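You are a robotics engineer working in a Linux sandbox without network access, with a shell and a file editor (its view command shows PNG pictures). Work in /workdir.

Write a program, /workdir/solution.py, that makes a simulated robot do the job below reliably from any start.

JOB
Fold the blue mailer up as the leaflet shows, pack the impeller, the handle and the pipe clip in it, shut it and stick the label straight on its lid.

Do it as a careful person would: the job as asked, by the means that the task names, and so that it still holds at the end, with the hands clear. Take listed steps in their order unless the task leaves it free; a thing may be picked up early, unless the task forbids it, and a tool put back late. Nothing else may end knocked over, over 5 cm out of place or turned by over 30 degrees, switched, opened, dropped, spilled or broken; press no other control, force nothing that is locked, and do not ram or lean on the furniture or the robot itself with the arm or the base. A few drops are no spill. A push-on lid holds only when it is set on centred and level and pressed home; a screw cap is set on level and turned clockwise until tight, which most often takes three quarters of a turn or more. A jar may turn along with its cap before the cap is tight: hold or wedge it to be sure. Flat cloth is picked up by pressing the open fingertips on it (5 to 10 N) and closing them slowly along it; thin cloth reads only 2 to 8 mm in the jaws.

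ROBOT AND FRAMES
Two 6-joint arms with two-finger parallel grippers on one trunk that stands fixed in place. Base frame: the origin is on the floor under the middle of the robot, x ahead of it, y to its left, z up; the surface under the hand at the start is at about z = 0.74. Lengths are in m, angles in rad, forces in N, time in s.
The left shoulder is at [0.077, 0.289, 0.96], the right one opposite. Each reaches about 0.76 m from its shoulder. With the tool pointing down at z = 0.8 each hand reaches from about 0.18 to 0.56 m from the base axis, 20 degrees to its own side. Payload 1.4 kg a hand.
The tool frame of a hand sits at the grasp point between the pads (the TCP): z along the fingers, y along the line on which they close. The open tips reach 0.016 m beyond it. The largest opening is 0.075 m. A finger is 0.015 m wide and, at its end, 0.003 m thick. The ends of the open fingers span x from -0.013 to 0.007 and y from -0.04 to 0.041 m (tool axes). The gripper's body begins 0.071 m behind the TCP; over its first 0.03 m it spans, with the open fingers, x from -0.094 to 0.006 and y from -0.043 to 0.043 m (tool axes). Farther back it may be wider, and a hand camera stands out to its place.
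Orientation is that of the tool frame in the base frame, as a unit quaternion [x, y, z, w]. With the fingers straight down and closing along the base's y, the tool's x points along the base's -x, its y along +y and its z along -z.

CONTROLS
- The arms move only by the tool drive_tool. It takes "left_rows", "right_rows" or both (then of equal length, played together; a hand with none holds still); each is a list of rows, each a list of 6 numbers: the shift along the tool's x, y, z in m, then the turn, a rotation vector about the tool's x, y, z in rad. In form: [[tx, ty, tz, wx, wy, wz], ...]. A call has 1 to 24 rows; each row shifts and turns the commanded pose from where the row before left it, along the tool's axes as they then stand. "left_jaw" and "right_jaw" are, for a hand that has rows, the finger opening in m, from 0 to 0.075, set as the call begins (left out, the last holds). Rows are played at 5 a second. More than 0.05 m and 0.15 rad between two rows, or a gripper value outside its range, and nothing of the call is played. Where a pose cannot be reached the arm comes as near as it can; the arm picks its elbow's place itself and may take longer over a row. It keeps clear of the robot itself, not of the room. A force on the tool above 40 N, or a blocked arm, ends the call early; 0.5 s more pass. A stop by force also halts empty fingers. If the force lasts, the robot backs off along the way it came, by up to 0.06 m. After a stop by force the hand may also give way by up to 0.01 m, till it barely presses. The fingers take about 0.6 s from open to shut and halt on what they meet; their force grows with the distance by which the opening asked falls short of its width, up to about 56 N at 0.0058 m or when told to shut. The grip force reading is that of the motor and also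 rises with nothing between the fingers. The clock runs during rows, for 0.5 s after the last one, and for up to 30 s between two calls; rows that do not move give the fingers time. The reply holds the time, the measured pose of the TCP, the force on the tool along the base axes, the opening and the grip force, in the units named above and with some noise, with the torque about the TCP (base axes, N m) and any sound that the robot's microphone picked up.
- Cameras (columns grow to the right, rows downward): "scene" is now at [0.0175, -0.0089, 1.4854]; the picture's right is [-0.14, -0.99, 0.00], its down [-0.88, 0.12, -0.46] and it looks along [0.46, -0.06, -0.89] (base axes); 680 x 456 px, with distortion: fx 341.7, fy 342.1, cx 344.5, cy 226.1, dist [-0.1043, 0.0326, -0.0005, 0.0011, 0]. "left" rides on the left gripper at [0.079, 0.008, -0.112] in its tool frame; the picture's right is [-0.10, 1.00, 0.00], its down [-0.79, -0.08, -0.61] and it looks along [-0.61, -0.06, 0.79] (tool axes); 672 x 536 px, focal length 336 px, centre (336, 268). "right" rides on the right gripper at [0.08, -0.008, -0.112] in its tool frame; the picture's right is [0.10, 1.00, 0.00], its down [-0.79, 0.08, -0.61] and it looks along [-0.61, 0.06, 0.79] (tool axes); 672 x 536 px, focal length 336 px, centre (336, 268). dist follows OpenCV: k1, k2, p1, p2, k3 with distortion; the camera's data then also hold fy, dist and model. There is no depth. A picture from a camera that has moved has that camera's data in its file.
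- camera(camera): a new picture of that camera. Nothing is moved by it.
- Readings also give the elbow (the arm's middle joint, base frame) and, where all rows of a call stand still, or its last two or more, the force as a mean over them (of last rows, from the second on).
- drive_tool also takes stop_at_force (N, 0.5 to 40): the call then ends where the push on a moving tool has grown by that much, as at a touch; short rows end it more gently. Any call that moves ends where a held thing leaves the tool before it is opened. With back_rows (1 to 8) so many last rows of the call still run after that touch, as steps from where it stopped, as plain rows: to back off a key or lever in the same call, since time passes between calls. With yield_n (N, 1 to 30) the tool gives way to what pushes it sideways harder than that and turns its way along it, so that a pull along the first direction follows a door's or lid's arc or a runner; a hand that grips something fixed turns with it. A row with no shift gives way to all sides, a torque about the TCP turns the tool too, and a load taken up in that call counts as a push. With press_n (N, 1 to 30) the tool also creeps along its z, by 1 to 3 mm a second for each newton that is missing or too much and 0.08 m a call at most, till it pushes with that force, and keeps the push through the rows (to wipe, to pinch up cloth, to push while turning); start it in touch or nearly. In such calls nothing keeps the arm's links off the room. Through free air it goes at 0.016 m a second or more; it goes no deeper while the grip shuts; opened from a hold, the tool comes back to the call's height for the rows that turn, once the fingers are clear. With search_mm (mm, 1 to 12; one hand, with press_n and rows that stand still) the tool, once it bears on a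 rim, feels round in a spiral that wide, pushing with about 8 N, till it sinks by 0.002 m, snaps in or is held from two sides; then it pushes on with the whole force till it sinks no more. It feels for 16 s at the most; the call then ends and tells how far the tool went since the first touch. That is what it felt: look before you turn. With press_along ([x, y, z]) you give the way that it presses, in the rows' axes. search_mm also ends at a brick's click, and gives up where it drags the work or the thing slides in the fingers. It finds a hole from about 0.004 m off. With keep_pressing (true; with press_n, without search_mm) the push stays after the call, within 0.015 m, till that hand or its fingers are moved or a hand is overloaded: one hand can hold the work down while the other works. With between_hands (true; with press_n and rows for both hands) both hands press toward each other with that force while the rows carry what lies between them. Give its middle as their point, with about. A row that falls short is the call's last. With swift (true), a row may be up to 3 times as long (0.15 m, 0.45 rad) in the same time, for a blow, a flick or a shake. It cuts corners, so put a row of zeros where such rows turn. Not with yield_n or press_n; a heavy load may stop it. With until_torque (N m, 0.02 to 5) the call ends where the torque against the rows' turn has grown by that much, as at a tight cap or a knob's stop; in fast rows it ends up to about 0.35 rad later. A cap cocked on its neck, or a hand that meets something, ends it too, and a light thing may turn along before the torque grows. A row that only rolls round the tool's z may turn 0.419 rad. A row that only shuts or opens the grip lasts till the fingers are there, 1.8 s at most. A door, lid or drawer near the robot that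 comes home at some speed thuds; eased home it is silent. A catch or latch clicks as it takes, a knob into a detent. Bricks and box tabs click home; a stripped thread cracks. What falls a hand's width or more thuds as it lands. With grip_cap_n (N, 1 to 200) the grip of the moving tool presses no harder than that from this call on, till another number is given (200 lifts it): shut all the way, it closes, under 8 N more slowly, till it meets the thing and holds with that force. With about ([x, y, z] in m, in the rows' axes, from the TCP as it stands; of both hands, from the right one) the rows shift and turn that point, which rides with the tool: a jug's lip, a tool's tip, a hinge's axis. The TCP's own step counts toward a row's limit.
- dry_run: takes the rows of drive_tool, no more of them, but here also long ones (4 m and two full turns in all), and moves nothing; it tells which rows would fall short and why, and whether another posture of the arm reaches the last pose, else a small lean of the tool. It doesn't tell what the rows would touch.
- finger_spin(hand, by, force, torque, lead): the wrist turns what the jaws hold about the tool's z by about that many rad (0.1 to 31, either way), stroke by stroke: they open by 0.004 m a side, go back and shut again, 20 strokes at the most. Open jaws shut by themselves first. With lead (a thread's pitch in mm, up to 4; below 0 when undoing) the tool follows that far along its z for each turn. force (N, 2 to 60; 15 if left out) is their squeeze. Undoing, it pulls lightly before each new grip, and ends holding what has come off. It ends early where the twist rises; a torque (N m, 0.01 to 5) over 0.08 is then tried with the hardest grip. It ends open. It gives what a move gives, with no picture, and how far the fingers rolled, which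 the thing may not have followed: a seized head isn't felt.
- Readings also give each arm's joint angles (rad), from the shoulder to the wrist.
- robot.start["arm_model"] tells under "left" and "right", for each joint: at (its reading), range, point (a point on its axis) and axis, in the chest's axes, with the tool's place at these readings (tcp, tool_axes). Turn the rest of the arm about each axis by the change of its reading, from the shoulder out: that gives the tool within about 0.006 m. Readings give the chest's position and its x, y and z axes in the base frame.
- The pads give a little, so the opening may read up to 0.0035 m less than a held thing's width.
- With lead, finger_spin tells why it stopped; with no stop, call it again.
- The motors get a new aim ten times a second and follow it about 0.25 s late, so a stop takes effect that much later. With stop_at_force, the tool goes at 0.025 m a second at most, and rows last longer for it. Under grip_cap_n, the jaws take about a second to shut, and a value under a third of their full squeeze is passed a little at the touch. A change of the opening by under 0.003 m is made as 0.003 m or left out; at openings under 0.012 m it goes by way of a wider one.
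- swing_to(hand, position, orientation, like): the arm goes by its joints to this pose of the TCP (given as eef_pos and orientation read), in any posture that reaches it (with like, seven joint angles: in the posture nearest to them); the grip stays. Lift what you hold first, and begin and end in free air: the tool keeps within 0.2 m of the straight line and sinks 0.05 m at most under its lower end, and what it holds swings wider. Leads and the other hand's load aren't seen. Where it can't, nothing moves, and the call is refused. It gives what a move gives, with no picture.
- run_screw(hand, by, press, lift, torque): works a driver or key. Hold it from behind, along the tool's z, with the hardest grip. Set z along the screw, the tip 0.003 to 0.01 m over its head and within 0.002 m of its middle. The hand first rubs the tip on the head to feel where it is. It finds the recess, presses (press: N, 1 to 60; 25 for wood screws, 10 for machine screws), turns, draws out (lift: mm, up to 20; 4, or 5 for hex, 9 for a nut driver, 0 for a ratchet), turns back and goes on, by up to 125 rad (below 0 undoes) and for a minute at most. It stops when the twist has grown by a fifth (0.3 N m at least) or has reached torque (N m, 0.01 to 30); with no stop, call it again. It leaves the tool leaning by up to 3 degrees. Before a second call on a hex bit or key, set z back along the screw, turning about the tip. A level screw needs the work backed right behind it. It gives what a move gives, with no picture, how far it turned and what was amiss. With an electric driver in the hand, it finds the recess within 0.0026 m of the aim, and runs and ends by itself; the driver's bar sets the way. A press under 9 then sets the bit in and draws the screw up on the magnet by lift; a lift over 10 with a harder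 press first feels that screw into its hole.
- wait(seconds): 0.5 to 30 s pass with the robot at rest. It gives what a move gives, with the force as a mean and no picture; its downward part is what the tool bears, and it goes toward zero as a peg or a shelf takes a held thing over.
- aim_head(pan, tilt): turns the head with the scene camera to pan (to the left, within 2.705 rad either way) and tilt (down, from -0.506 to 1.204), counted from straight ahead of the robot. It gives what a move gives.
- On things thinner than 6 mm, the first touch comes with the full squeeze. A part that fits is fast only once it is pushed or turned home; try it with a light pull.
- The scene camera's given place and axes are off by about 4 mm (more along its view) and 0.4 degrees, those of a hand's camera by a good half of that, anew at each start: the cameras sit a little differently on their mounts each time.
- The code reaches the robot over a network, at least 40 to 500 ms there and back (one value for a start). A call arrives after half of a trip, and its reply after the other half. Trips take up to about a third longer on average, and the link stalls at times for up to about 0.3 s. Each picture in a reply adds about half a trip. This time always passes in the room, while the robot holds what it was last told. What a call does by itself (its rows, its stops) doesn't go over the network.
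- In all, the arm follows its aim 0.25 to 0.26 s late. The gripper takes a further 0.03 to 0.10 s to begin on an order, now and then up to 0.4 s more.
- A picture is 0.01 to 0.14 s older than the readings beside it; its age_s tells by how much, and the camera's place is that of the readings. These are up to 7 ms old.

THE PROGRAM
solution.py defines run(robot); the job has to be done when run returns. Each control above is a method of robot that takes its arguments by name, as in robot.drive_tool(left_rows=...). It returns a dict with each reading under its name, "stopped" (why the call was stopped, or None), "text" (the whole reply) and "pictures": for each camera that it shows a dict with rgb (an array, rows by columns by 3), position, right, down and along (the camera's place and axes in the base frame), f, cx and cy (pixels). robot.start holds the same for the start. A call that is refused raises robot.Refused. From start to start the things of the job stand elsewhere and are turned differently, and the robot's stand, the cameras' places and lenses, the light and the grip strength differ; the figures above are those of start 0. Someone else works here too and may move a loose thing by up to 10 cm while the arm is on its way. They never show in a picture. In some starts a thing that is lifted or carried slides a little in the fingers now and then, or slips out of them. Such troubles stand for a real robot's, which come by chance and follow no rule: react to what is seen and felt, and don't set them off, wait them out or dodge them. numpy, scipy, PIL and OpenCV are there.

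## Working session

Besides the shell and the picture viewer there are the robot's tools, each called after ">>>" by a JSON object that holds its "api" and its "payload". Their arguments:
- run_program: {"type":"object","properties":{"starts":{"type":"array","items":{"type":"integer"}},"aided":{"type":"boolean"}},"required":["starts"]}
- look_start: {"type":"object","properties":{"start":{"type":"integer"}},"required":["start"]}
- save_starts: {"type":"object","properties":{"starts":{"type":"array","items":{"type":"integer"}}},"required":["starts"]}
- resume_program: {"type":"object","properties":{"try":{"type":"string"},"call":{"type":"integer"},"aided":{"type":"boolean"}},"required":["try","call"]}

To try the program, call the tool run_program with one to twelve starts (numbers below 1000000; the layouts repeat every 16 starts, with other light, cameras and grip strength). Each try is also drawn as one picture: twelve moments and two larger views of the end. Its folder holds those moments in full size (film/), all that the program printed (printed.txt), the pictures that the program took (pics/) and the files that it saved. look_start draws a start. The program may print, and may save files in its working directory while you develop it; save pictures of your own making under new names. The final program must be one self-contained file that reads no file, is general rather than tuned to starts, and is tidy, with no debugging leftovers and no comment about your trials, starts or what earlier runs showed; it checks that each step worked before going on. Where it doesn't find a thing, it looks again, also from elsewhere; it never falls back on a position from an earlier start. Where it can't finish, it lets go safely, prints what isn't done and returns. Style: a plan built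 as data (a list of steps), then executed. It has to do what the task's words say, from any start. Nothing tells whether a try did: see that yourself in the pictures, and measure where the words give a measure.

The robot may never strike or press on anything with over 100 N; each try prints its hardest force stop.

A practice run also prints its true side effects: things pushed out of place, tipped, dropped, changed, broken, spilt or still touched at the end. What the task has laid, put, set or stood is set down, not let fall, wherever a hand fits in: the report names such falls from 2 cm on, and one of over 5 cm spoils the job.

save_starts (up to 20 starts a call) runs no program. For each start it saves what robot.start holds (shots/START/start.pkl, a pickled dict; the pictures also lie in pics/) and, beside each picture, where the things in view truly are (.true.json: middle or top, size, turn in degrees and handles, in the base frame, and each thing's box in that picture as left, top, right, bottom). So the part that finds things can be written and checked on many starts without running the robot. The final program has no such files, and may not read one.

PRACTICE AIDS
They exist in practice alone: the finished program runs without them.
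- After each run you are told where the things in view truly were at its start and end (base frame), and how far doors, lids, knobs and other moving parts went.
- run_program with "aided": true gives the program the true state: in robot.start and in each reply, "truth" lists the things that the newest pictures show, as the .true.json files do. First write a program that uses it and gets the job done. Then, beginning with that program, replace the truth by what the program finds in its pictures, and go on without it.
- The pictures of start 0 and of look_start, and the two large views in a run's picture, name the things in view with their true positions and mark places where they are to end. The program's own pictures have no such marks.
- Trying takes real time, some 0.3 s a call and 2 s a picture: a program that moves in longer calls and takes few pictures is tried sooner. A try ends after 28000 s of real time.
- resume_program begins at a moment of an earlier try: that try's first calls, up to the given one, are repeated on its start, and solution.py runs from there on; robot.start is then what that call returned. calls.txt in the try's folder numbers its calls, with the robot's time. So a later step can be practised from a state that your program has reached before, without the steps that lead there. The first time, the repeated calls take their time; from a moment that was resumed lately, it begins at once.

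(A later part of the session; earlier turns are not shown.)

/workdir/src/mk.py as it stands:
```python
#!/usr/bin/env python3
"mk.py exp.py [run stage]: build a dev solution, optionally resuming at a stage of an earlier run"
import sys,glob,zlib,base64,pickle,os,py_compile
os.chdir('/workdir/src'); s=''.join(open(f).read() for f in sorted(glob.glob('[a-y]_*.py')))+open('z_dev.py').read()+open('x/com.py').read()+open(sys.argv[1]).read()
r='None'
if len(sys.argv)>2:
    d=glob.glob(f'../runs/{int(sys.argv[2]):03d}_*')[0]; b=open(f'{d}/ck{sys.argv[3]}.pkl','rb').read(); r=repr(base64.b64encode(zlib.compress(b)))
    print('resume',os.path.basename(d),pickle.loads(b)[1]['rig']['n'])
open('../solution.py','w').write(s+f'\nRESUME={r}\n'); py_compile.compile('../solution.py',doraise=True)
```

```bash
cd /workdir; cat src/c_model.py src/d_track.py
```

```text
# ---------------------------------------------------------------- the mailer

CARD = 3 * MM


def die_line():
    """Each panel of the flat blank: parent, a point and the axis of its crease, outline.

    Millimetres; x runs from the front wall to the lid, y to the left. The outline begins with the
    crease to the parent."""
    panels = {
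        "base": (None, None, None, [(-56.5, -88.4), (56.5, -88.4), (56.5, 88.4), (-56.5, 88.4)]),
        "front": ("base", (-56.5, 0), (0, 1), [(-56.5, -85), (-56.5, 85), (-124, 85), (-124, -85)]),
        "back": ("base", (56.5, 0), (0, -1), [(56.5, 85), (56.5, -85), (124.5, -85), (124.5, 85)]),
        "lid": ("back", (124.5, 0), (0, -1), [(124.5, 77.5), (124.5, -77.5), (234.3, -77.5), (234.3, 77.5)]),
        "tuck": ("lid", (234.3, 0), (0, -1), [(234.3, 72.6), (234.3, -72.6), (276, -72.6), (290, -66.7),
                                              (295.8, -52.6), (295.8, 52.6), (290, 66.7), (276, 72.6)]),
    }
    ear = [(60, 85), (121, 85), (121, 111), (106, 137), (60, 137)]
    sided = {
        "outer": ("base", [(-58, 88.4), (58, 88.4), (58, 156.5), (-58, 156.5)]),
        "top": ("{} outer", [(-54, 156.5), (54, 156.5), (54, 163.2), (-54, 163.2)]),
        "inner": ("{} top", [(-53.7, 163.2), (53.7, 163.2), (51, 228.5), (-51, 228.5)]),
        "front ear": ("front", [(-x, y) for x, y in ear]),
        "back ear": ("back", ear),
        "wing": ("lid", [(126, 77.5), (226.6, 77.5), (207, 135.7), (172, 135.7), (153, 122), (137, 102)]),
    }
    for side, s in SIGN.items():
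        for name, (parent, outline) in sided.items():
            panels[f"{side} {name}"] = (parent.format(side), (0, s * outline[0][1]), (s, 0),
                                        [(x, s * y) for x, y in outline])
    return panels


class Panel:
    def __init__(self, name, parent, point, axis, outline):
        self.name, self.parent = name, parent
        if parent:
            self.point, self.axis = np.r_[point, 0] * MM, np.r_[axis, 0.0]
        self.corners = np.c_[outline, np.zeros(len(outline))] * MM
        sides = np.roll(self.corners, -1, 0) - self.corners
        self.normals = np.cross(sides, (0, 0, 1)) / np.linalg.norm(sides, axis=1)[:, None]
        self.normals *= np.sign((self.corners[0] - self.corners.mean(0)) @ self.normals[0])
        self.reach = (self.normals * self.corners).sum(1)
        rim = []
        for k, (corner, side) in enumerate(zip(self.corners, sides)):
            n = max(1, int(np.linalg.norm(side) / 0.004))
            rim += [(*(corner + side * (i + 0.5) / n), *self.normals[k]) for i in range(n)]
        self.rim = np.array(rim)


PANELS = {name: Panel(name, *data) for name, data in die_line().items()}
CREASES = list(PANELS)[1:]


def rim_points():
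    """Points along all outlines: place, outward normal, panel, whether the card is cut there."""
    rim = np.vstack([p.rim for p in PANELS.values()])
    owner = np.concatenate([np.full(len(p.rim), k) for k, p in enumerate(PANELS.values())])
    beyond = rim[:, :3] + rim[:, 3:] * 0.5 * MM
    cut = ~np.any([(beyond @ p.normals.T < p.reach).all(1) for p in PANELS.values()], 0)
    keep = ~((rim[:, 0] < -0.12) & (np.abs(rim[:, 1]) < 0.013))
    keep &= ~((np.abs(rim[:, 1]) > 0.228) & (np.abs(np.abs(rim[:, 0]) - 0.029) < 0.012))
    return rim[keep, :3], rim[keep, 3:], owner[keep], cut[keep]


def hangs_on(name, crease):
    return name is not None and (name == crease or hangs_on(PANELS[name].parent, crease))


RIM, RIM_OUT, RIM_PANEL, RIM_CUT = rim_points()
RIM_MOVED = np.array([[hangs_on(name, crease) for crease in CREASES] for name in PANELS])[RIM_PANEL]


def panel_poses(frame, angles):
    poses = {"base": frame @ pose((0, 0, CARD / 2))}
    for name, angle in zip(CREASES, angles):
        panel = PANELS[name]
        poses[name] = poses[panel.parent] @ pivot(panel.point, panel.axis * angle)
    return poses


def first_hit(poses, eye, points):
    """Where the rays from the eye through the points first meet the card (1 is at the point)."""
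    nearest = np.full(len(points), np.inf)
    for name, m in poses.items():
        panel, origin, rays = PANELS[name], (eye - m[:3, 3]) @ m[:3, :3], (points - eye) @ m[:3, :3]
        t = (np.copysign(CARD / 2, origin[2]) - origin[2]) / (rays[:, 2] + 1e-12)
        inside = ((origin + t[:, None] * rays) @ panel.normals.T < panel.reach).all(1) & (t > 0)
        nearest = np.where(inside, np.minimum(nearest, t), nearest)
    return nearest


# ---------------------------------------------------------------- seeing

class View:
    """A picture with its lens, its colours evened out, and the camera's pose."""

    def __init__(self, name, picture):
        self.name = name
        self.focus = np.array([picture["f"], picture.get("fy", picture["f"])])
        self.centre = np.array([picture["cx"], picture["cy"]])
        self.dist = np.array(picture.get("dist", np.zeros(5)))
        axes = np.c_[picture["right"], picture["down"], picture["along"]]
        self.told = pose(picture["position"], Rotation.from_matrix(axes).as_matrix())
        self.pose = self.told
        rgb = cv2.GaussianBlur(np.asarray(picture["rgb"]).astype(np.float32), (0, 0), 0.6)
        spread = (rgb.max(2) - rgb.min(2)) / (rgb.max(2) + 1)
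        grey = rgb[(spread < 0.3) & (rgb.mean(2) > 70)]
        white = np.median(grey / grey.mean(1)[:, None], 0) if len(grey) > 2000 else np.ones(3)
        self.rgb = rgb / white.astype(np.float32)
        self.blue = self.rgb[..., 2] - self.rgb[..., 0]
        self.tint = self.blue / (self.rgb[..., 2] + self.rgb[..., 0] + 20)
        self.hidden = np.zeros(self.blue.shape, np.uint8)

    @property
    def eye(self):
        return self.pose[:3, 3]

    def depth(self, points):
        return (points - self.eye) @ self.pose[:3, 2]

    def project(self, points):
        local = (points - self.eye) @ self.pose[:3, :3]
        x, y = (local[:, :2] / np.maximum(local[:, 2:], 0.005)).T
        k1, k2, p1, p2, k3 = self.dist
        r = np.minimum(x * x + y * y, 2.0)
        gain = 1 + k1 * r + k2 * r * r + k3 * r ** 3
        flat = np.c_[x * gain + 2 * p1 * x * y + p2 * (r + 2 * x * x),
                     y * gain + p1 * (r + 2 * y * y) + 2 * p2 * x * y]
        return flat * self.focus + self.centre

    def hide(self, hulls):
        """Mark what the robot's own parts cover."""
        self.hidden[:] = 0
        for corners in hulls:
            corners = corners[self.depth(corners) > 0.015]
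            if len(corners) > 2:
                outline = cv2.convexHull(np.clip(self.project(corners), -9000, 9000).astype(np.int32))
                cv2.fillConvexPoly(self.hidden, outline, 1)
        self.hidden = cv2.dilate(self.hidden, np.ones((7, 7), np.uint8))

    def sample(self, image, pixels, outside=0.0, order=1):
        return map_coordinates(image, [pixels[..., 1], pixels[..., 0]], order=order, cval=outside)

    def covered(self, pixels):
        return self.sample(self.hidden, pixels, 1, 0) > 0

    def blue_ends(self, pixels, normals, radius):
        """How far along each normal the blue ends, the nearest such place within radius, or nan."""
        steps = np.arange(-np.ceil(radius.max()) - 3, np.ceil(radius.max()) + 3.1, 0.5)
        line = pixels[:, None] + normals[:, None] * steps[None, :, None]
        blue, tint, covered = self.sample(self.blue, line), self.sample(self.tint, line), self.covered(line)
        n = len(steps)

        def at(values, k):
            return values[:, 6 + k:n - 6 + k]

        inside = (at(blue, -3) + at(blue, -5)) / 2
        good = (at(tint, -4) > 0.22) & (at(tint, -6) > 0.22) & ~at(covered, -4) & ~at(covered, 4)
        good &= np.minimum(at(tint, 2), at(tint, 4)) < 0.55 * at(tint, -5)
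        good &= np.minimum(at(blue, 2), at(blue, 4)) < 0.5 * inside
        slope = [at(blue, k - 1) - at(blue, k + 1) for k in (-1, 0, 1)]
        good &= (slope[1] >= slope[0]) & (slope[1] > slope[2]) & (slope[1] > 0.17 * inside)
        found = steps[6:-6] + 0.25 * (slope[0] - slope[2]) / np.minimum(slope[0] - 2 * slope[1] + slope[2], -1e-3)
        found = np.where(good & (np.abs(steps[6:-6]) <= radius[:, None]), found, np.inf)
        best = found[np.arange(len(found)), np.abs(found).argmin(1)]
        return np.where(np.isfinite(best), best, np.nan)


PLACE = np.arange(3)
ANGLE = {name: 3 + k for k, name in enumerate(CREASES)}
OFFSET = {hand: 3 + len(CREASES) + 6 * k + np.arange(6) for k, hand in enumerate(HANDS)}
MOUNT = {name: 15 + len(CREASES) + 6 * k + np.arange(6) for k, name in enumerate(HANDS + ("scene",))}
PLAY = np.array([6, 5, 7, 6, 4, 4]) * 1e-3


class Tracker:
    """A Kalman filter over the mailer's place and creases and the errors of arms and cameras.

    It fits the outlines of the panels to the edges of the blue in a picture."""

    def __init__(self, arms):
        self.arms = arms
        sigma = np.full(MOUNT["scene"][-1] + 1, 0.3 * DEG)
        for hand in HANDS:
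            sigma[OFFSET[hand]] = 0.02, 0.025, 0.025, 0.025, 0.035, 0.04
            sigma[MOUNT[hand]] = [0.002] * 3 + [0.25 * DEG] * 3
        sigma[MOUNT["scene"]] = [0.003, 0.003, 0.005] + [0.35 * DEG] * 3
        self.x, self.cov = np.zeros(len(sigma)), np.diag(sigma ** 2)
        self.seen_at = {hand: (arms[hand].q, arms[hand].load) for hand in HANDS}

    @property
    def frame(self):
        return pose((*self.x[:2], TABLE), turn((0, 0, self.x[2])))

    @property
    def poses(self):
        return panel_poses(self.frame, self.x[3:3 + len(CREASES)])

    def posed(self, name, degrees):
        """The pose that a panel would have with its crease at this angle."""
        angles = self.x[3:3 + len(CREASES)].copy()
        angles[CREASES.index(name)] = degrees * DEG
        return panel_poses(self.frame, angles)[name]

    def angle(self, name):
        return self.x[ANGLE[name]] / DEG

    def doubt(self, name):
        return np.sqrt(self.cov[ANGLE[name], ANGLE[name]]) / DEG

    def loosen(self, index, sigma):
        self.cov[index, index] += np.square(sigma)

    def expect(self, name, degrees, within):
        k = ANGLE[name]
        self.cov[k, :] = self.cov[:, k] = 0
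        self.x[k], self.cov[k, k] = degrees * DEG, (within * DEG) ** 2

    def shaken(self, mm, degrees):
        self.loosen(PLACE, (mm * MM, mm * MM, degrees * DEG))

    def place_camera(self, view):
        """Put the view where the camera truly is; returns the axes and points of the arm's joints."""
        mount = self.x[MOUNT[view.name]]
        view.pose = view.told @ pose(mount[:3], turn(mount[3:]))
        for hand, arm in self.arms.items():
            arm.offset = self.x[OFFSET[hand]]
        if view.name in HANDS:
            arm = self.arms[view.name]
            true, points, axes = arm.chain(arm.q + arm.offset)
            view.pose = true @ inverse(arm.chain(arm.q)[0]) @ view.pose
            return axes, points

    def prepare(self, view):
        if view.name in HANDS:
            arm, (q, load) = self.arms[view.name], self.seen_at[view.name]
            self.loosen(OFFSET[view.name], PLAY * min(1.3, 0.15 + np.linalg.norm(arm.q - q) / 0.5))
            self.loosen(OFFSET[view.name], np.minimum(0.012, 0.25 * np.abs(arm.load - load)))
            self.seen_at[view.name] = arm.q, arm.load
        self.place_camera(view)
        hulls = []
        for hand, arm in self.arms.items():
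            parts, camera = arm.hulls()
            hulls += parts[:3] if hand == view.name else parts + [camera]
        view.hide(hulls)

    def outline(self, view, wanted=slice(None)):
        """The rim points that should show as edges: index, place, pixel, normal, pixels per metre."""
        poses = self.poses
        index = np.arange(len(RIM))[wanted]
        m = np.array(list(poses.values()))[RIM_PANEL[index]]
        points = np.einsum("nij,nj->ni", m[:, :3, :3], RIM[index]) + m[:, :3, 3]
        out, face = np.einsum("nij,nj->ni", m[:, :3, :3], RIM_OUT[index]), m[:, :3, 2]
        sight = view.eye - points
        far = np.linalg.norm(sight, axis=1)
        sight /= far[:, None]
        facing = (face * sight).sum(1)
        points = points + face * np.sign(facing)[:, None] * CARD / 2
        across = np.cross(np.cross(out, face), sight)
        across *= (np.sign((across * out).sum(1)) / (np.linalg.norm(across, axis=1) + 1e-9))[:, None]
        pixels = view.project(points)
        along = view.project(points + np.cross(out, face) * MM) - pixels
        normals = along[:, ::-1] * (1, -1) / (np.linalg.norm(along, axis=1)[:, None] + 1e-9)
        scale = ((view.project(points + across * MM) - pixels) * normals).sum(1) / MM
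        normals *= np.sign(scale)[:, None]
        scale = np.abs(scale)
        gap = across * (3 / (scale + 1e-9))[:, None]
        ok = (view.depth(points) > 0.03) & (np.abs(facing) > 0.12) & ~view.covered(pixels)
        ok &= np.abs(first_hit(poses, view.eye, points - gap) - 1) * far < 0.001 + 5 / (scale * np.abs(facing) + 1e-9)
        behind = first_hit(poses, view.eye, points + gap)
        ok &= np.isinf(behind) | (RIM_CUT[index] & ((out * sight).sum(1) * CARD * scale > 1.2) & (behind > 1))
        return index[ok], points[ok], pixels[ok], normals[ok], (across * scale[:, None])[ok]

    def slopes(self, view, index, points, gain):
        """How each edge moves in the picture with each unknown."""
        moment = np.cross(points, gain)

        def turning(axes, pivots):
            return moment @ axes.T + gain @ np.cross(pivots, axes).T

        poses, jac = self.poses, np.zeros((len(index), len(self.x)))
        jac[:, :2] = gain[:, :2]
        jac[:, 2:3] = turning(np.array([[0, 0, 1.0]]), self.frame[:3, 3])
        axes = np.array([poses[n][:3, :3] @ PANELS[n].axis for n in CREASES])
        pivots = np.array([carry(poses[n], PANELS[n].point) for n in CREASES])
        jac[:, 3:3 + len(CREASES)] = turning(axes, pivots) * RIM_MOVED[index]
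        if view.name in HANDS:
            jac[:, OFFSET[view.name]] = -turning(*self.place_camera(view))
        jac[:, MOUNT[view.name]] = -np.c_[gain @ view.pose[:3, :3], turning(view.pose[:3, :3].T, view.eye)]
        return jac

    def fit(self, view, wanted=slice(None), rounds=9):
        """Update from one picture. Returns, for the rim points in view, their index and whether they match."""
        start, prior = self.x.copy(), np.linalg.inv(self.cov)
        information = prior
        for k in range(rounds):
            self.place_camera(view)
            index, points, pixels, normals, gain = self.outline(view, wanted)
            if len(index) < 8:
                return index, np.zeros(len(index), bool)
            jac, scale = self.slopes(view, index, points, gain), np.linalg.norm(gain, axis=1)
            noise = np.hypot(0.5, scale * np.where(RIM_CUT[index], 0.5, 1.2) * MM)
            spread = np.sqrt(((jac @ self.cov) * jac).sum(1)) * 0.6 ** k
            miss = view.blue_ends(pixels, normals, np.clip(3 * spread, 1.5 + 2 * noise, 45))
            ok = np.isfinite(miss)
            step, loose = np.zeros(len(start)), np.hypot(noise, 0.6 * spread)[ok]
            for _ in range(4):
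                weight = 0.25 / noise[ok] ** 2 / (1 + ((miss[ok] - jac[ok] @ step) / loose) ** 2) ** 2
                weight *= (noise[ok] / loose) ** 1
                information = prior + jac[ok].T @ (weight[:, None] * jac[ok])
                step = np.linalg.solve(information, jac[ok].T @ (weight * miss[ok]) + prior @ (start - self.x))
            self.x = self.x + step
        self.cov = np.linalg.inv(information)
        self.place_camera(view)
        return index, np.abs(np.nan_to_num(miss, nan=99)) < 0.7 + 1.5 * noise

    def find(self, view, name, low, high):
        """Search a crease's angle between two bounds; returns how many points of its outline show."""
        moved = RIM_MOVED[:, CREASES.index(name)]
        before, scores = self.angle(name), {}
        self.fit(view, ~moved, 6)
        for degrees in np.arange(low, high + 1, 1.5):
            self.x[ANGLE[name]] = degrees * DEG
            index, _, pixels, normals, gain = self.outline(view, moved)
            if len(index):
                radius = 1.5 + 2.5 * MM * np.linalg.norm(gain, axis=1)
                near = np.nan_to_num(1 - (view.blue_ends(pixels, normals, radius) / radius) ** 2)
                scores[degrees] = (near - 0.25).sum()
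        if not scores or max(scores.values()) < 3:
            self.expect(name, before, (high - low) / 4)
            return 0
        self.expect(name, max(scores, key=scores.get), 3)
        index, match = self.fit(view)
        return int(match[moved[index]].sum())
```

```bash
cd /workdir; cat src/e_rig.py src/f_fold.py
```

```text
# ---------------------------------------------------------------- the robot

class Rig:
    """The robot's controls in terms of true fingertip poses, and what is known of the scene."""

    def __init__(self, robot):
        self.robot = robot
        self.arms = {hand: Arm(hand, robot.start) for hand in HANDS}
        self.mailer = Tracker(self.arms)

    def call(self, control, **arguments):
        reply = getattr(self.robot, control)(**arguments)
        if "left_joint angles" in reply:
            for arm in self.arms.values():
                arm.read(reply)
        return reply

    def wait(self, seconds):
        self.call("wait", seconds=float(seconds))

    def picture(self, camera):
        view = View(camera, self.call("camera", camera=camera)["pictures"][camera])
        self.mailer.prepare(view)
        return view

    def look(self, camera):
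        return self.mailer.fit(self.picture(camera))

    def measure(self, name, likely, low, high, *cameras):
        """A crease's angle in degrees, from the first of the cameras that sees its panel well."""
        self.mailer.expect(name, likely, 10)
        for camera in cameras:
            if self.mailer.find(self.picture(camera), name, low, high) >= 8 and self.mailer.doubt(name) < 2:
                return self.mailer.angle(name)
        return None

    def spot(self, hand, x, y, z, *attitude):
        """A pose in the mailer's frame, with y counted toward the hand's own side."""
        return self.at(x, SIGN[hand] * y, z, aim(hand, *attitude))

    def at(self, x, y, z, axes):
        """A pose given in the mailer's frame, in millimetres."""
        return self.mailer.frame @ pose(np.array([x, y, z]) * MM, axes)

    def along(self, x, y, z):
        return self.mailer.frame[:3, :3] @ np.array([x, y, z], float)

    def where(self, hand):
        """The fingertips in the mailer's frame, in millimetres."""
        return carry(inverse(self.mailer.frame), self.arms[hand].tip[:3, 3]) / MM

    def play(self, commands, rest, options):
        """Send joint commands to the arms as rows, followed by rest rows that stand still."""
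        rows = {hand: [] for hand in commands}
        for k in range(max(map(len, commands.values())) + rest):
            ends = {hand: (self.arms[hand].sent, qs[min(k, len(qs) - 1)]) for hand, qs in commands.items()}
            steps = [self.arms[hand].step(*ends[hand]) for hand in ends]
            n = 1 + int(max(max(np.linalg.norm(s[:3]) / 0.045, np.linalg.norm(s[3:]) / 0.135) for s in steps))
            for hand, (a, b) in ends.items():
                qs = np.linspace(a, b, n + 1)
                rows[hand] += [self.arms[hand].step(*pair).tolist() for pair in zip(qs, qs[1:])]
                self.arms[hand].sent = b
        for k in range(0, len(rows[hand]), 24):
            reply = self.call("drive_tool", **{hand + "_rows": rows[hand][k:k + 24] for hand in rows}, **options)
            if reply["stopped"] or "out of reach" in reply["text"]:
                for hand in rows:
                    self.arms[hand].resync()
                raise Trouble(f"the move was cut short: {reply['stopped'] or 'out of reach'}")

    def move(self, hand, targets, force=(0, 0, 0), step=25, swing=6, jaw=None, settle=0, rest=2, **options):
        """Take the fingertips through the targets, step mm and swing degrees a row.

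        force is the push of the fingertips (one, or one for each target); settle is how often a
        remaining miss is corrected."""
        arm = self.arms[hand]
        targets = targets if isinstance(targets, list) else [targets]
        path, forces = [arm.goal], []
        for target, push in zip(targets, np.broadcast_to(force, (len(targets), 3))):
            piece = between(path[-1], target, step * MM, swing * DEG)
            path += piece
            forces += [push] * len(piece)
        if jaw is not None:
            options[hand + "_jaw"] = jaw * MM
        before = arm.q
        self.play({hand: arm.commands(path[1:], forces)}, rest, options)
        for _ in range(settle):
            if np.linalg.norm((arm.tip - path[-1])[:3, 3]) < 0.9 * MM:
                break
            arm.learn(before)
            before = arm.q
            self.play({hand: arm.commands(path[-1:], forces[-1:])}, 1, {})


# ---------------------------------------------------------------- folding

UP = np.array([0, 0, 1.0])
ELASTIC, KEPT = 13, 0.67
SPRING = {"front": 0.3, "back": 0.3, "lid": 0.28, "tuck": 0.26}


def settles(top):
    """The angle that a crease keeps after it was held at top degrees."""
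    return max(0, KEPT * (top - ELASTIC))


def raised(target, mm):
    return pose(UP * mm * MM) @ target


def park(rig, hand):
    rig.move(hand, pose((0.28, SIGN[hand] * 0.36, 0.97), aim(hand)), step=40, swing=8)


def hold(rig, hand, x, y, attitude, jaw=0, force=24):
    """Press the card to the table."""
    def place(z):
        return rig.spot(hand, x, y, z, *attitude)

    rig.move(hand, [place(130), place(45)], jaw=jaw)
    rig.look(hand)
    rig.move(hand, place(10), settle=1)
    rig.move(hand, place(3), step=3, force=-4 * UP)
    rig.move(hand, place(3), force=-force * UP)
    rig.mailer.shaken(1.5, 0.5)
    rig.show("hold", hand)


def let_go(rig, hand, rise=100):
    here = rig.arms[hand].goal
    rig.move(hand, here, force=-4 * UP)
    rig.move(hand, raised(here, 12), step=4)
    rig.move(hand, raised(here, rise))
    rig.mailer.shaken(2, 0.7)


class Arc:
    """The way of a fingertip round a crease: x, y on the flat blank, off mm outside the card."""

    def __init__(self, rig, hand, name, x, y, off, attitude):
        self.rig, self.hand, self.name, self.attitude = rig, hand, name, attitude
        self.local = np.array([x, y, -off]) * MM
        panel = PANELS[name]
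        self.out = np.cross(UP, panel.axis)
        self.radius = (self.local - panel.point) @ self.out

    def place(self, degrees, beyond=0):
        point = carry(self.rig.mailer.posed(self.name, degrees), self.local + self.out * beyond * MM)
        return pose(point, self.rig.mailer.frame[:3, :3] @ aim(self.hand, *self.attitude(degrees)))

    def push(self, degrees, inward=0):
        axes = self.rig.mailer.posed(self.name, degrees)[:3, :3]
        strain = min(max(degrees, 0), degrees - settles(degrees) + 0.1 * degrees) * DEG
        return axes @ (UP * SPRING.get(self.name, 0.04) * strain / self.radius - self.out * inward)

    def polar(self):
        """How far the fingertip is beyond its place (mm), and the crease's angle that it stands for."""
        tip = carry(inverse(self.rig.mailer.posed(self.name, 0)), self.rig.arms[self.hand].tip[:3, 3])
        tip -= PANELS[self.name].point
        angle = (np.arctan2(tip[2], tip @ self.out) - np.arctan2(self.local[2], self.radius)) / DEG
        return (np.hypot(tip[2], tip @ self.out) - np.hypot(self.local[2], self.radius)) / MM, (angle + 90) % 360 - 90

    def follow(self, start, top, inward=0, stride=22):
        """Push the panel round to top degrees, making up for the arm's give on the way."""
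        shift, aimed, now = np.zeros(3), start, start
        for _ in range(int((top - start) / stride) + 7):
            angles = np.linspace(aimed, min(top, now + np.clip(0.6 * (top - now), 5, stride)), 5)[1:]
            aimed = angles[-1]
            self.rig.move(self.hand, [pose(shift) @ self.place(a) for a in angles], step=6,
                          force=[self.push(a, inward) for a in angles])
            miss = (self.place(aimed) - self.rig.arms[self.hand].tip)[:3, 3]
            if inward:
                radial = self.rig.mailer.posed(self.name, aimed)[:3, :3] @ self.out
                miss -= radial * (miss @ radial)
            shift = np.clip(shift + 0.7 * miss, -0.025, 0.025)
            beyond, now = self.polar()
            self.rig.mailer.expect(self.name, now, 8)
            if VERBOSE: self.rig.show(f"   arc {aimed:.0f} now {now:.0f} b{beyond:.0f}", self.hand)
            if now > top - 1.5 or beyond < -12:
                break
        self.rig.show(f"  arc {aimed:.0f} now {now:.0f} b{beyond:.0f} shift{shift*1e3}", self.hand)
        return now

    def back_to(self, start, end):
        angles = np.linspace(start, end, 2 + int(abs(start - end) / 8))[1:]
        self.rig.mailer.expect(self.name, max(end, settles(start)), 8)
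        self.rig.move(self.hand, [self.place(a) for a in angles], step=10)


VERBOSE = 0


def prise(rig, hand, name, x, y, attitude, push, top=40):
    """Lift a flat flap by pressing on its edge, so that it stays a little off the table."""
    arc = Arc(rig, hand, name, x, y, 0, lambda degrees: attitude)
    for attempt in range(4):
        lying = rig.mailer.angle(name)
        rig.move(hand, [raised(arc.place(0, 10), 90), raised(arc.place(0, 10), 25)], jaw=0, settle=1)
        rig.look(hand)
        rig.move(hand, raised(arc.place(0, 10), 6), settle=2)
        rig.move(hand, raised(arc.place(0, 9), -1.5), step=2, force=-1.5 * UP)
        rig.move(hand, raised(arc.place(0, 1), -1.5), step=3, force=arc.push(0, push + attempt) - 1.5 * UP)
        reached = arc.follow(0, top, push + attempt, 14)
        rig.move(hand, [arc.place(reached - 5, 16), arc.place(10, 22), raised(arc.place(0, 25), 25)], step=7)
        rig.mailer.shaken(2, 1)
        kept = rig.measure(name, max(lying, settles(reached - 5)), -2, 45, hand, "scene")
        if kept is not None and kept > 7:
            return
    raise Trouble(f"the {name} flap doesn't come off the table")


def set_crease(rig, arc, start, goal, spare, *cameras):
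    """Overbend a crease, a little more each time, until it rests at goal degrees or up to spare less."""
    top = (goal - spare - 2) / KEPT + ELASTIC
    for _ in range(5):
        reached = arc.follow(start, top)
        rig.wait(6)
        start = settles(reached) - 24
        arc.back_to(reached, start)
        rig.mailer.shaken(2, 1)
        kept = rig.measure(arc.name, settles(reached), start, 110, *cameras)
        if kept is None:
            raise Trouble(f"the {arc.name} can't be seen")
        if kept > goal - spare:
            return
        top = min(172, reached + (goal - kept) / KEPT)
        start = min(start, kept - 8)
    raise Trouble(f"the {arc.name} springs back to {kept:.0f} degrees")


def lift_lid(rig, hand):
    """Get a finger behind the back wall, by way of the lid's wing."""
    s, wing = SIGN[hand], hand + " wing"
    prise(rig, hand, wing, 186, s * 135.7, (0, 20, 0), 4.5)
    rig.move(hand, rig.spot(hand, 186, 156, 28, 0, 20, 55), settle=1)
    rig.look(hand)
    rig.move(hand, rig.spot(hand, 186, 146, 4, 0, 20, 55), settle=2)
    rig.move(hand, [rig.spot(hand, 186, y, z, 0, 20, 56) for y, z in ((115, 6), (95, 7), (82, 7))], step=5,
             force=[rig.along(0, -s * f, 0) for f in (0, 1, 2.5)])
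    rig.show("root", hand)
    angles = np.array([10, 20, 32, 45])
    rig.move(hand, [rig.spot(hand, 56 + 130 * cos(1.1 * a), 80, 5 + 130 * sin(1.1 * a), 0, 20 - a / 5,
                             min(85, 57 + 1.2 * a)) for a in angles], step=5,
             force=[rig.along(-sin(a) * (0.5 + a / 30), -s * 2.5, cos(a) * (0.5 + a / 30)) for a in angles])
    rig.show("up", hand)
    rig.wait(3)
    rig.move(hand, [rig.spot(hand, 165, 86, 60, 0, 15, 84), rig.spot(hand, 165, 90, 36, 0, 15, 75)], step=6)
    rig.mailer.shaken(3, 1.5)
    rig.mailer.expect(wing, 24, 6)
    rig.mailer.expect("lid", 0, 2)
    kept = rig.measure("back", 20, 0, 40, "scene", hand)
    if kept is None or kept < 10:
        raise Trouble("the lid doesn't come off the table")
    rig.look(hand)
    rig.move(hand, rig.spot(hand, 155, 58, 32, 0, 12, 74), step=5)
    rig.move(hand, [rig.spot(hand, 140, 58, 52, 0, 10, 80), rig.spot(hand, 108, 58, 46, 0, 10, 78)], step=6,
             force=[rig.along(-0.5, 0, 1), rig.along(-1.5, 0, 2)])


def raise_back(rig, hand):
    def attitude(a):
        return np.interp(a, [50, 90], [0, 12]), np.interp(a, [30, 70], [10, 0]), np.interp(a, [45, 100, 150], [77, 68, 45])

    set_crease(rig, Arc(rig, hand, "back", 116.5, SIGN[hand] * 58, 6, attitude), 45, 88.5, 3, "scene", hand)
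    rig.move(hand, rig.spot(hand, 110, 170, 70, 0, 10, 65))
    rig.move(hand, rig.spot(hand, 40, 230, 140, 0, 10, 30))


def raise_front(rig, hand):
    def attitude(a):
        return 95, np.interp(a, [20, 90], [10, 30]), np.interp(a, [20, 90], [-15, -36])

    y = -SIGN[hand] * 40
    rig.move(hand, rig.spot(hand, -110, 120, 140, *attitude(0)), step=35)
    prise(rig, hand, "front", -124, y, attitude(0), 6)
    lying = rig.mailer.angle("front")
    edge = Arc(rig, hand, "front", -124, y, 12, attitude)
    rig.move(hand, rig.at(-136, y, 6, aim(hand, *attitude(0))), settle=1)
    rig.move(hand, edge.place(lying, 1), step=3, force=edge.push(lying, 3))
    reached = edge.follow(lying, 75, 3, 15)
    edge.back_to(reached, 40)
    set_crease(rig, Arc(rig, hand, "front", -112, y, 4, attitude), 40, 88.5, 3, hand, "scene")
```

```bash
cd /workdir; cat src/x/x4.py src/x/com.py src/z_dev.py mk.py mock.py sh.py
```

```text
DEV=[(init,),(slide,0.41,0.02,1),(hold,'right',-38,10,(90,0,-48)),(lift_lid,'left'),(raise_back,'left'),(let_go,'right',40),(park,'right'),(hold,'right',0,168,(82,34,0),60),(raise_front,'left'),(stop,)]
def init(rig):
    rig.reseed(True)
    for h in HANDS: park(rig,h)
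    rig.look('scene')
def both(rig,targets,forces,n,jaw=None):
    rig.play({h:rig.arms[h].commands(targets[h],[np.array(forces[h],float)]*len(targets[h])) for h in targets},2,{})
def slide(rig,x,y,yaw,pts=((0,125),(0,-125))):
    F0=rig.mailer.x[:3].copy(); F1=np.array([x,y,yaw*DEG]); P=dict(zip(HANDS,pts)); R={h:aim(h,75,12,0) for h in HANDS}
    def at(h,t,z=3):
        f=F0+(F1-F0)*t; return pose(carry(pose((*f[:2],TABLE),turn((0,0,f[2]))),np.array([*P[h],z])*MM),R[h])
    for h in HANDS:
        rig.move(h,[at(h,0,120),at(h,0,50)],jaw=0); rig.look(h); rig.move(h,at(h,0,10),settle=1); rig.move(h,at(h,0),step=3,force=(0,0,-8))
    n=int(max(np.linalg.norm((at(h,1)-at(h,0))[:3,3]) for h in HANDS)/0.008)+2
    pull={h:np.r_[3*(at(h,1)-at(h,0))[:2,3]/np.linalg.norm((at(h,1)-at(h,0))[:2,3]),-8] for h in HANDS}
    start={h:(rig.arms[h].tip-at(h,0))[:3,3]*(1,1,0) for h in HANDS}; rig.show('start',*HANDS)
    both(rig,{h:[pose(start[h])@at(h,t) for t in np.linspace(0,1,n)[1:]] for h in HANDS},pull,n); rig.show('slid',*HANDS)
    shift=dict(start)
    for _ in range(1):
        err={h:((at(h,1)-rig.arms[h].tip)[:3,3]+start[h])*(1,1,0) for h in HANDS}; shift={h:shift[h]+err[h] for h in HANDS}
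        both(rig,{h:[pose(shift[h])@at(h,1)] for h in HANDS},pull,1); rig.show(f'slid',*HANDS)
    rig.mailer.x[:3]=F0+0.85*(F1-F0); rig.mailer.shaken(12,3)
    both(rig,{h:[rig.arms[h].tip] for h in HANDS},{h:(0,0,-3) for h in HANDS},1)
    both(rig,{h:[pose((0,0,z))@rig.arms[h].goal for z in(0.005,0.015,0.04,0.07,0.11,0.15)] for h in HANDS},{h:(0,0,0) for h in HANDS},1)
    for h in HANDS: park(rig,h)
    rig.look('scene'); rig.show('placed')
# ---- dev harness
import pickle, traceback, zlib, base64, time
np.set_printoptions(precision=1, suppress=True, linewidth=200)
TN={'front wall':'front','back wall':'back','lid':'lid','tuck flap':'tuck'}
for _s in HANDS: TN.update({f'{_s} outer wall':f'{_s} outer',f'{_s} wall top':f'{_s} top',f'{_s} inner wall':f'{_s} inner',f'{_s} front ear':f'{_s} front ear',f'{_s} back ear':f'{_s} back ear',f'{_s} lid wing':f'{_s} wing'})
def short(n): return ''.join(w[0] for w in n.split()) if ' ' in n else n
class DevRig(Rig):
    seed=False
    def __init__(s,robot):
        super().__init__(robot); s.truth={}; s.n=0; s.t=0; s.fresh={}; s.note(robot.start)
    def note(s,r):
        s.t=r.get('t',s.t)
        if r.get('truth'): s.fresh={}
        for t in r.get('truth',[]):
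            s.truth[t['name']]=t
            if t['name'][12:] in TN and 'now' in t: s.fresh[TN[t['name'][12:]]]=t['now']
        x=[l for l in r['text'].split('\n') if not l.startswith(('left_','right_','chest','head','t:','taken')) and 'joints allow' not in l]
        if x or r['stopped']: print('  !!',s.n,r['stopped'],str(x)[:250])
    def call(s,control,**a):
        r=super().call(control,**a); s.n+=1; s.note(r)
        if control=='camera': s.pic=r['pictures'][a['camera']]
        return r
    def state(rig): return dict(arms={h:rig.arms[h].__dict__ for h in HANDS},mailer={n:v for n,v in rig.mailer.__dict__.items() if n!='arms'},rig={n:v for n,v in rig.__dict__.items() if n not in('robot','pic','arms','mailer')})
    def reseed(s,pos=False):
        m=s.truth['blue mailer']; k=s.mailer
        d=np.r_[m['centre'][:2],(m['yaw']+90)*DEG]-k.x[:3]
        if pos or np.abs(d[:2]).max()>0.012 or abs(d[2])>3*DEG: k.x[:3]+=d; k.shaken(4,1.5)
        for n,a in s.fresh.items(): k.expect(n,a,1.5)
    def picture(s,c):
        if s.seed: s.reseed()
        v=super().picture(c); s.view=None
        pickle.dump((c,s.pic,s.state(),s.fresh),open(f'look{s.n:03d}.pkl','wb'))
        return v
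    def look(s,c):
        t0=s.arms[c].tip if c in HANDS else None; f0=s.mailer.frame
        i,ok=super().look(c)
        if t0 is not None and (ok.sum()<0.75*len(i) or np.linalg.norm(((inverse(s.mailer.frame)@s.arms[c].tip)-(inverse(f0)@t0))[:3,3])>0.005): print(f'  look{s.n} {c} {ok.sum()}/{len(i)} d',((inverse(s.mailer.frame)@s.arms[c].tip)-(inverse(f0)@t0))[:3,3]*1000)
        return i,ok
    def measure(s,name,likely,*a):
        r=super().measure(name,likely,*a); s.show(f"  measure {name} likely {likely:.0f} -> {'None' if r is None else '%.1f+-%.1f'%(r,s.mailer.doubt(name))} true {s.fresh.get(name,'?')} est({s.mailer.x[0]*1e3:.0f},{s.mailer.x[1]*1e3:.0f},{s.mailer.x[2]/DEG:.0f})"); return r
    def show(s,tag,*hs):
        o=f'{tag} #{s.n} '
        for h in hs: o+=f"{h[0]}:{s.where(h)} F{np.round(s.arms[h].force@s.mailer.frame[:3,:3]).astype(int)} j{s.arms[h].jaw*1000:.0f} "
        m=s.truth.get('blue mailer')
        if m: o+=f"box({m['centre'][0]*1000:.0f},{m['centre'][1]*1000:.0f},{m['yaw']+90:.0f}{',t%d'%m['tilt'] if m['tilt'] else ''}) "+' '.join(f'{short(n)}={a:.0f}' for n,a in sorted(s.fresh.items()) if abs(a)>1.5)
        print(o)
def restore(st,robot=None):
    rig=DevRig.__new__(DevRig); rig.robot=robot
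    rig.arms={h:Arm.__new__(Arm) for h in HANDS}; rig.mailer=Tracker.__new__(Tracker)
    for h in HANDS: rig.arms[h].__dict__.update(st['arms'][h])
    rig.mailer.__dict__.update(st['mailer'],arms=rig.arms); rig.__dict__.update(st['rig'])
    rig.mailer.seen_at={h:v if type(v) is tuple else (v,rig.arms[h].load) for h,v in rig.mailer.seen_at.items()}; return rig
def run(robot):
    k0=0
    if RESUME:
        k0,st=pickle.loads(zlib.decompress(base64.b64decode(RESUME))); rig=restore(st,robot)
    else: rig=DevRig(robot)
    if type(robot).__name__=='Mock': robot.attach(rig)
    try:
        for k,(f,*a) in list(enumerate(DEV))[k0:]:
            print('==',k,f.__name__,*a,f'@{rig.n} t={rig.t}')
            rig.stage=k; pickle.dump((k,rig.state()),open(f'ck{k}.pkl','wb'))
            if f is stop: break
            f(rig,*a)
    except Exception as e: print('EXC',repr(e),[(f.name,f.lineno) for f in traceback.extract_tb(e.__traceback__)][1:])
def stop(rig): pass
cat: mock.py: No such file or directory
cat: sh.py: No such file or directory
```

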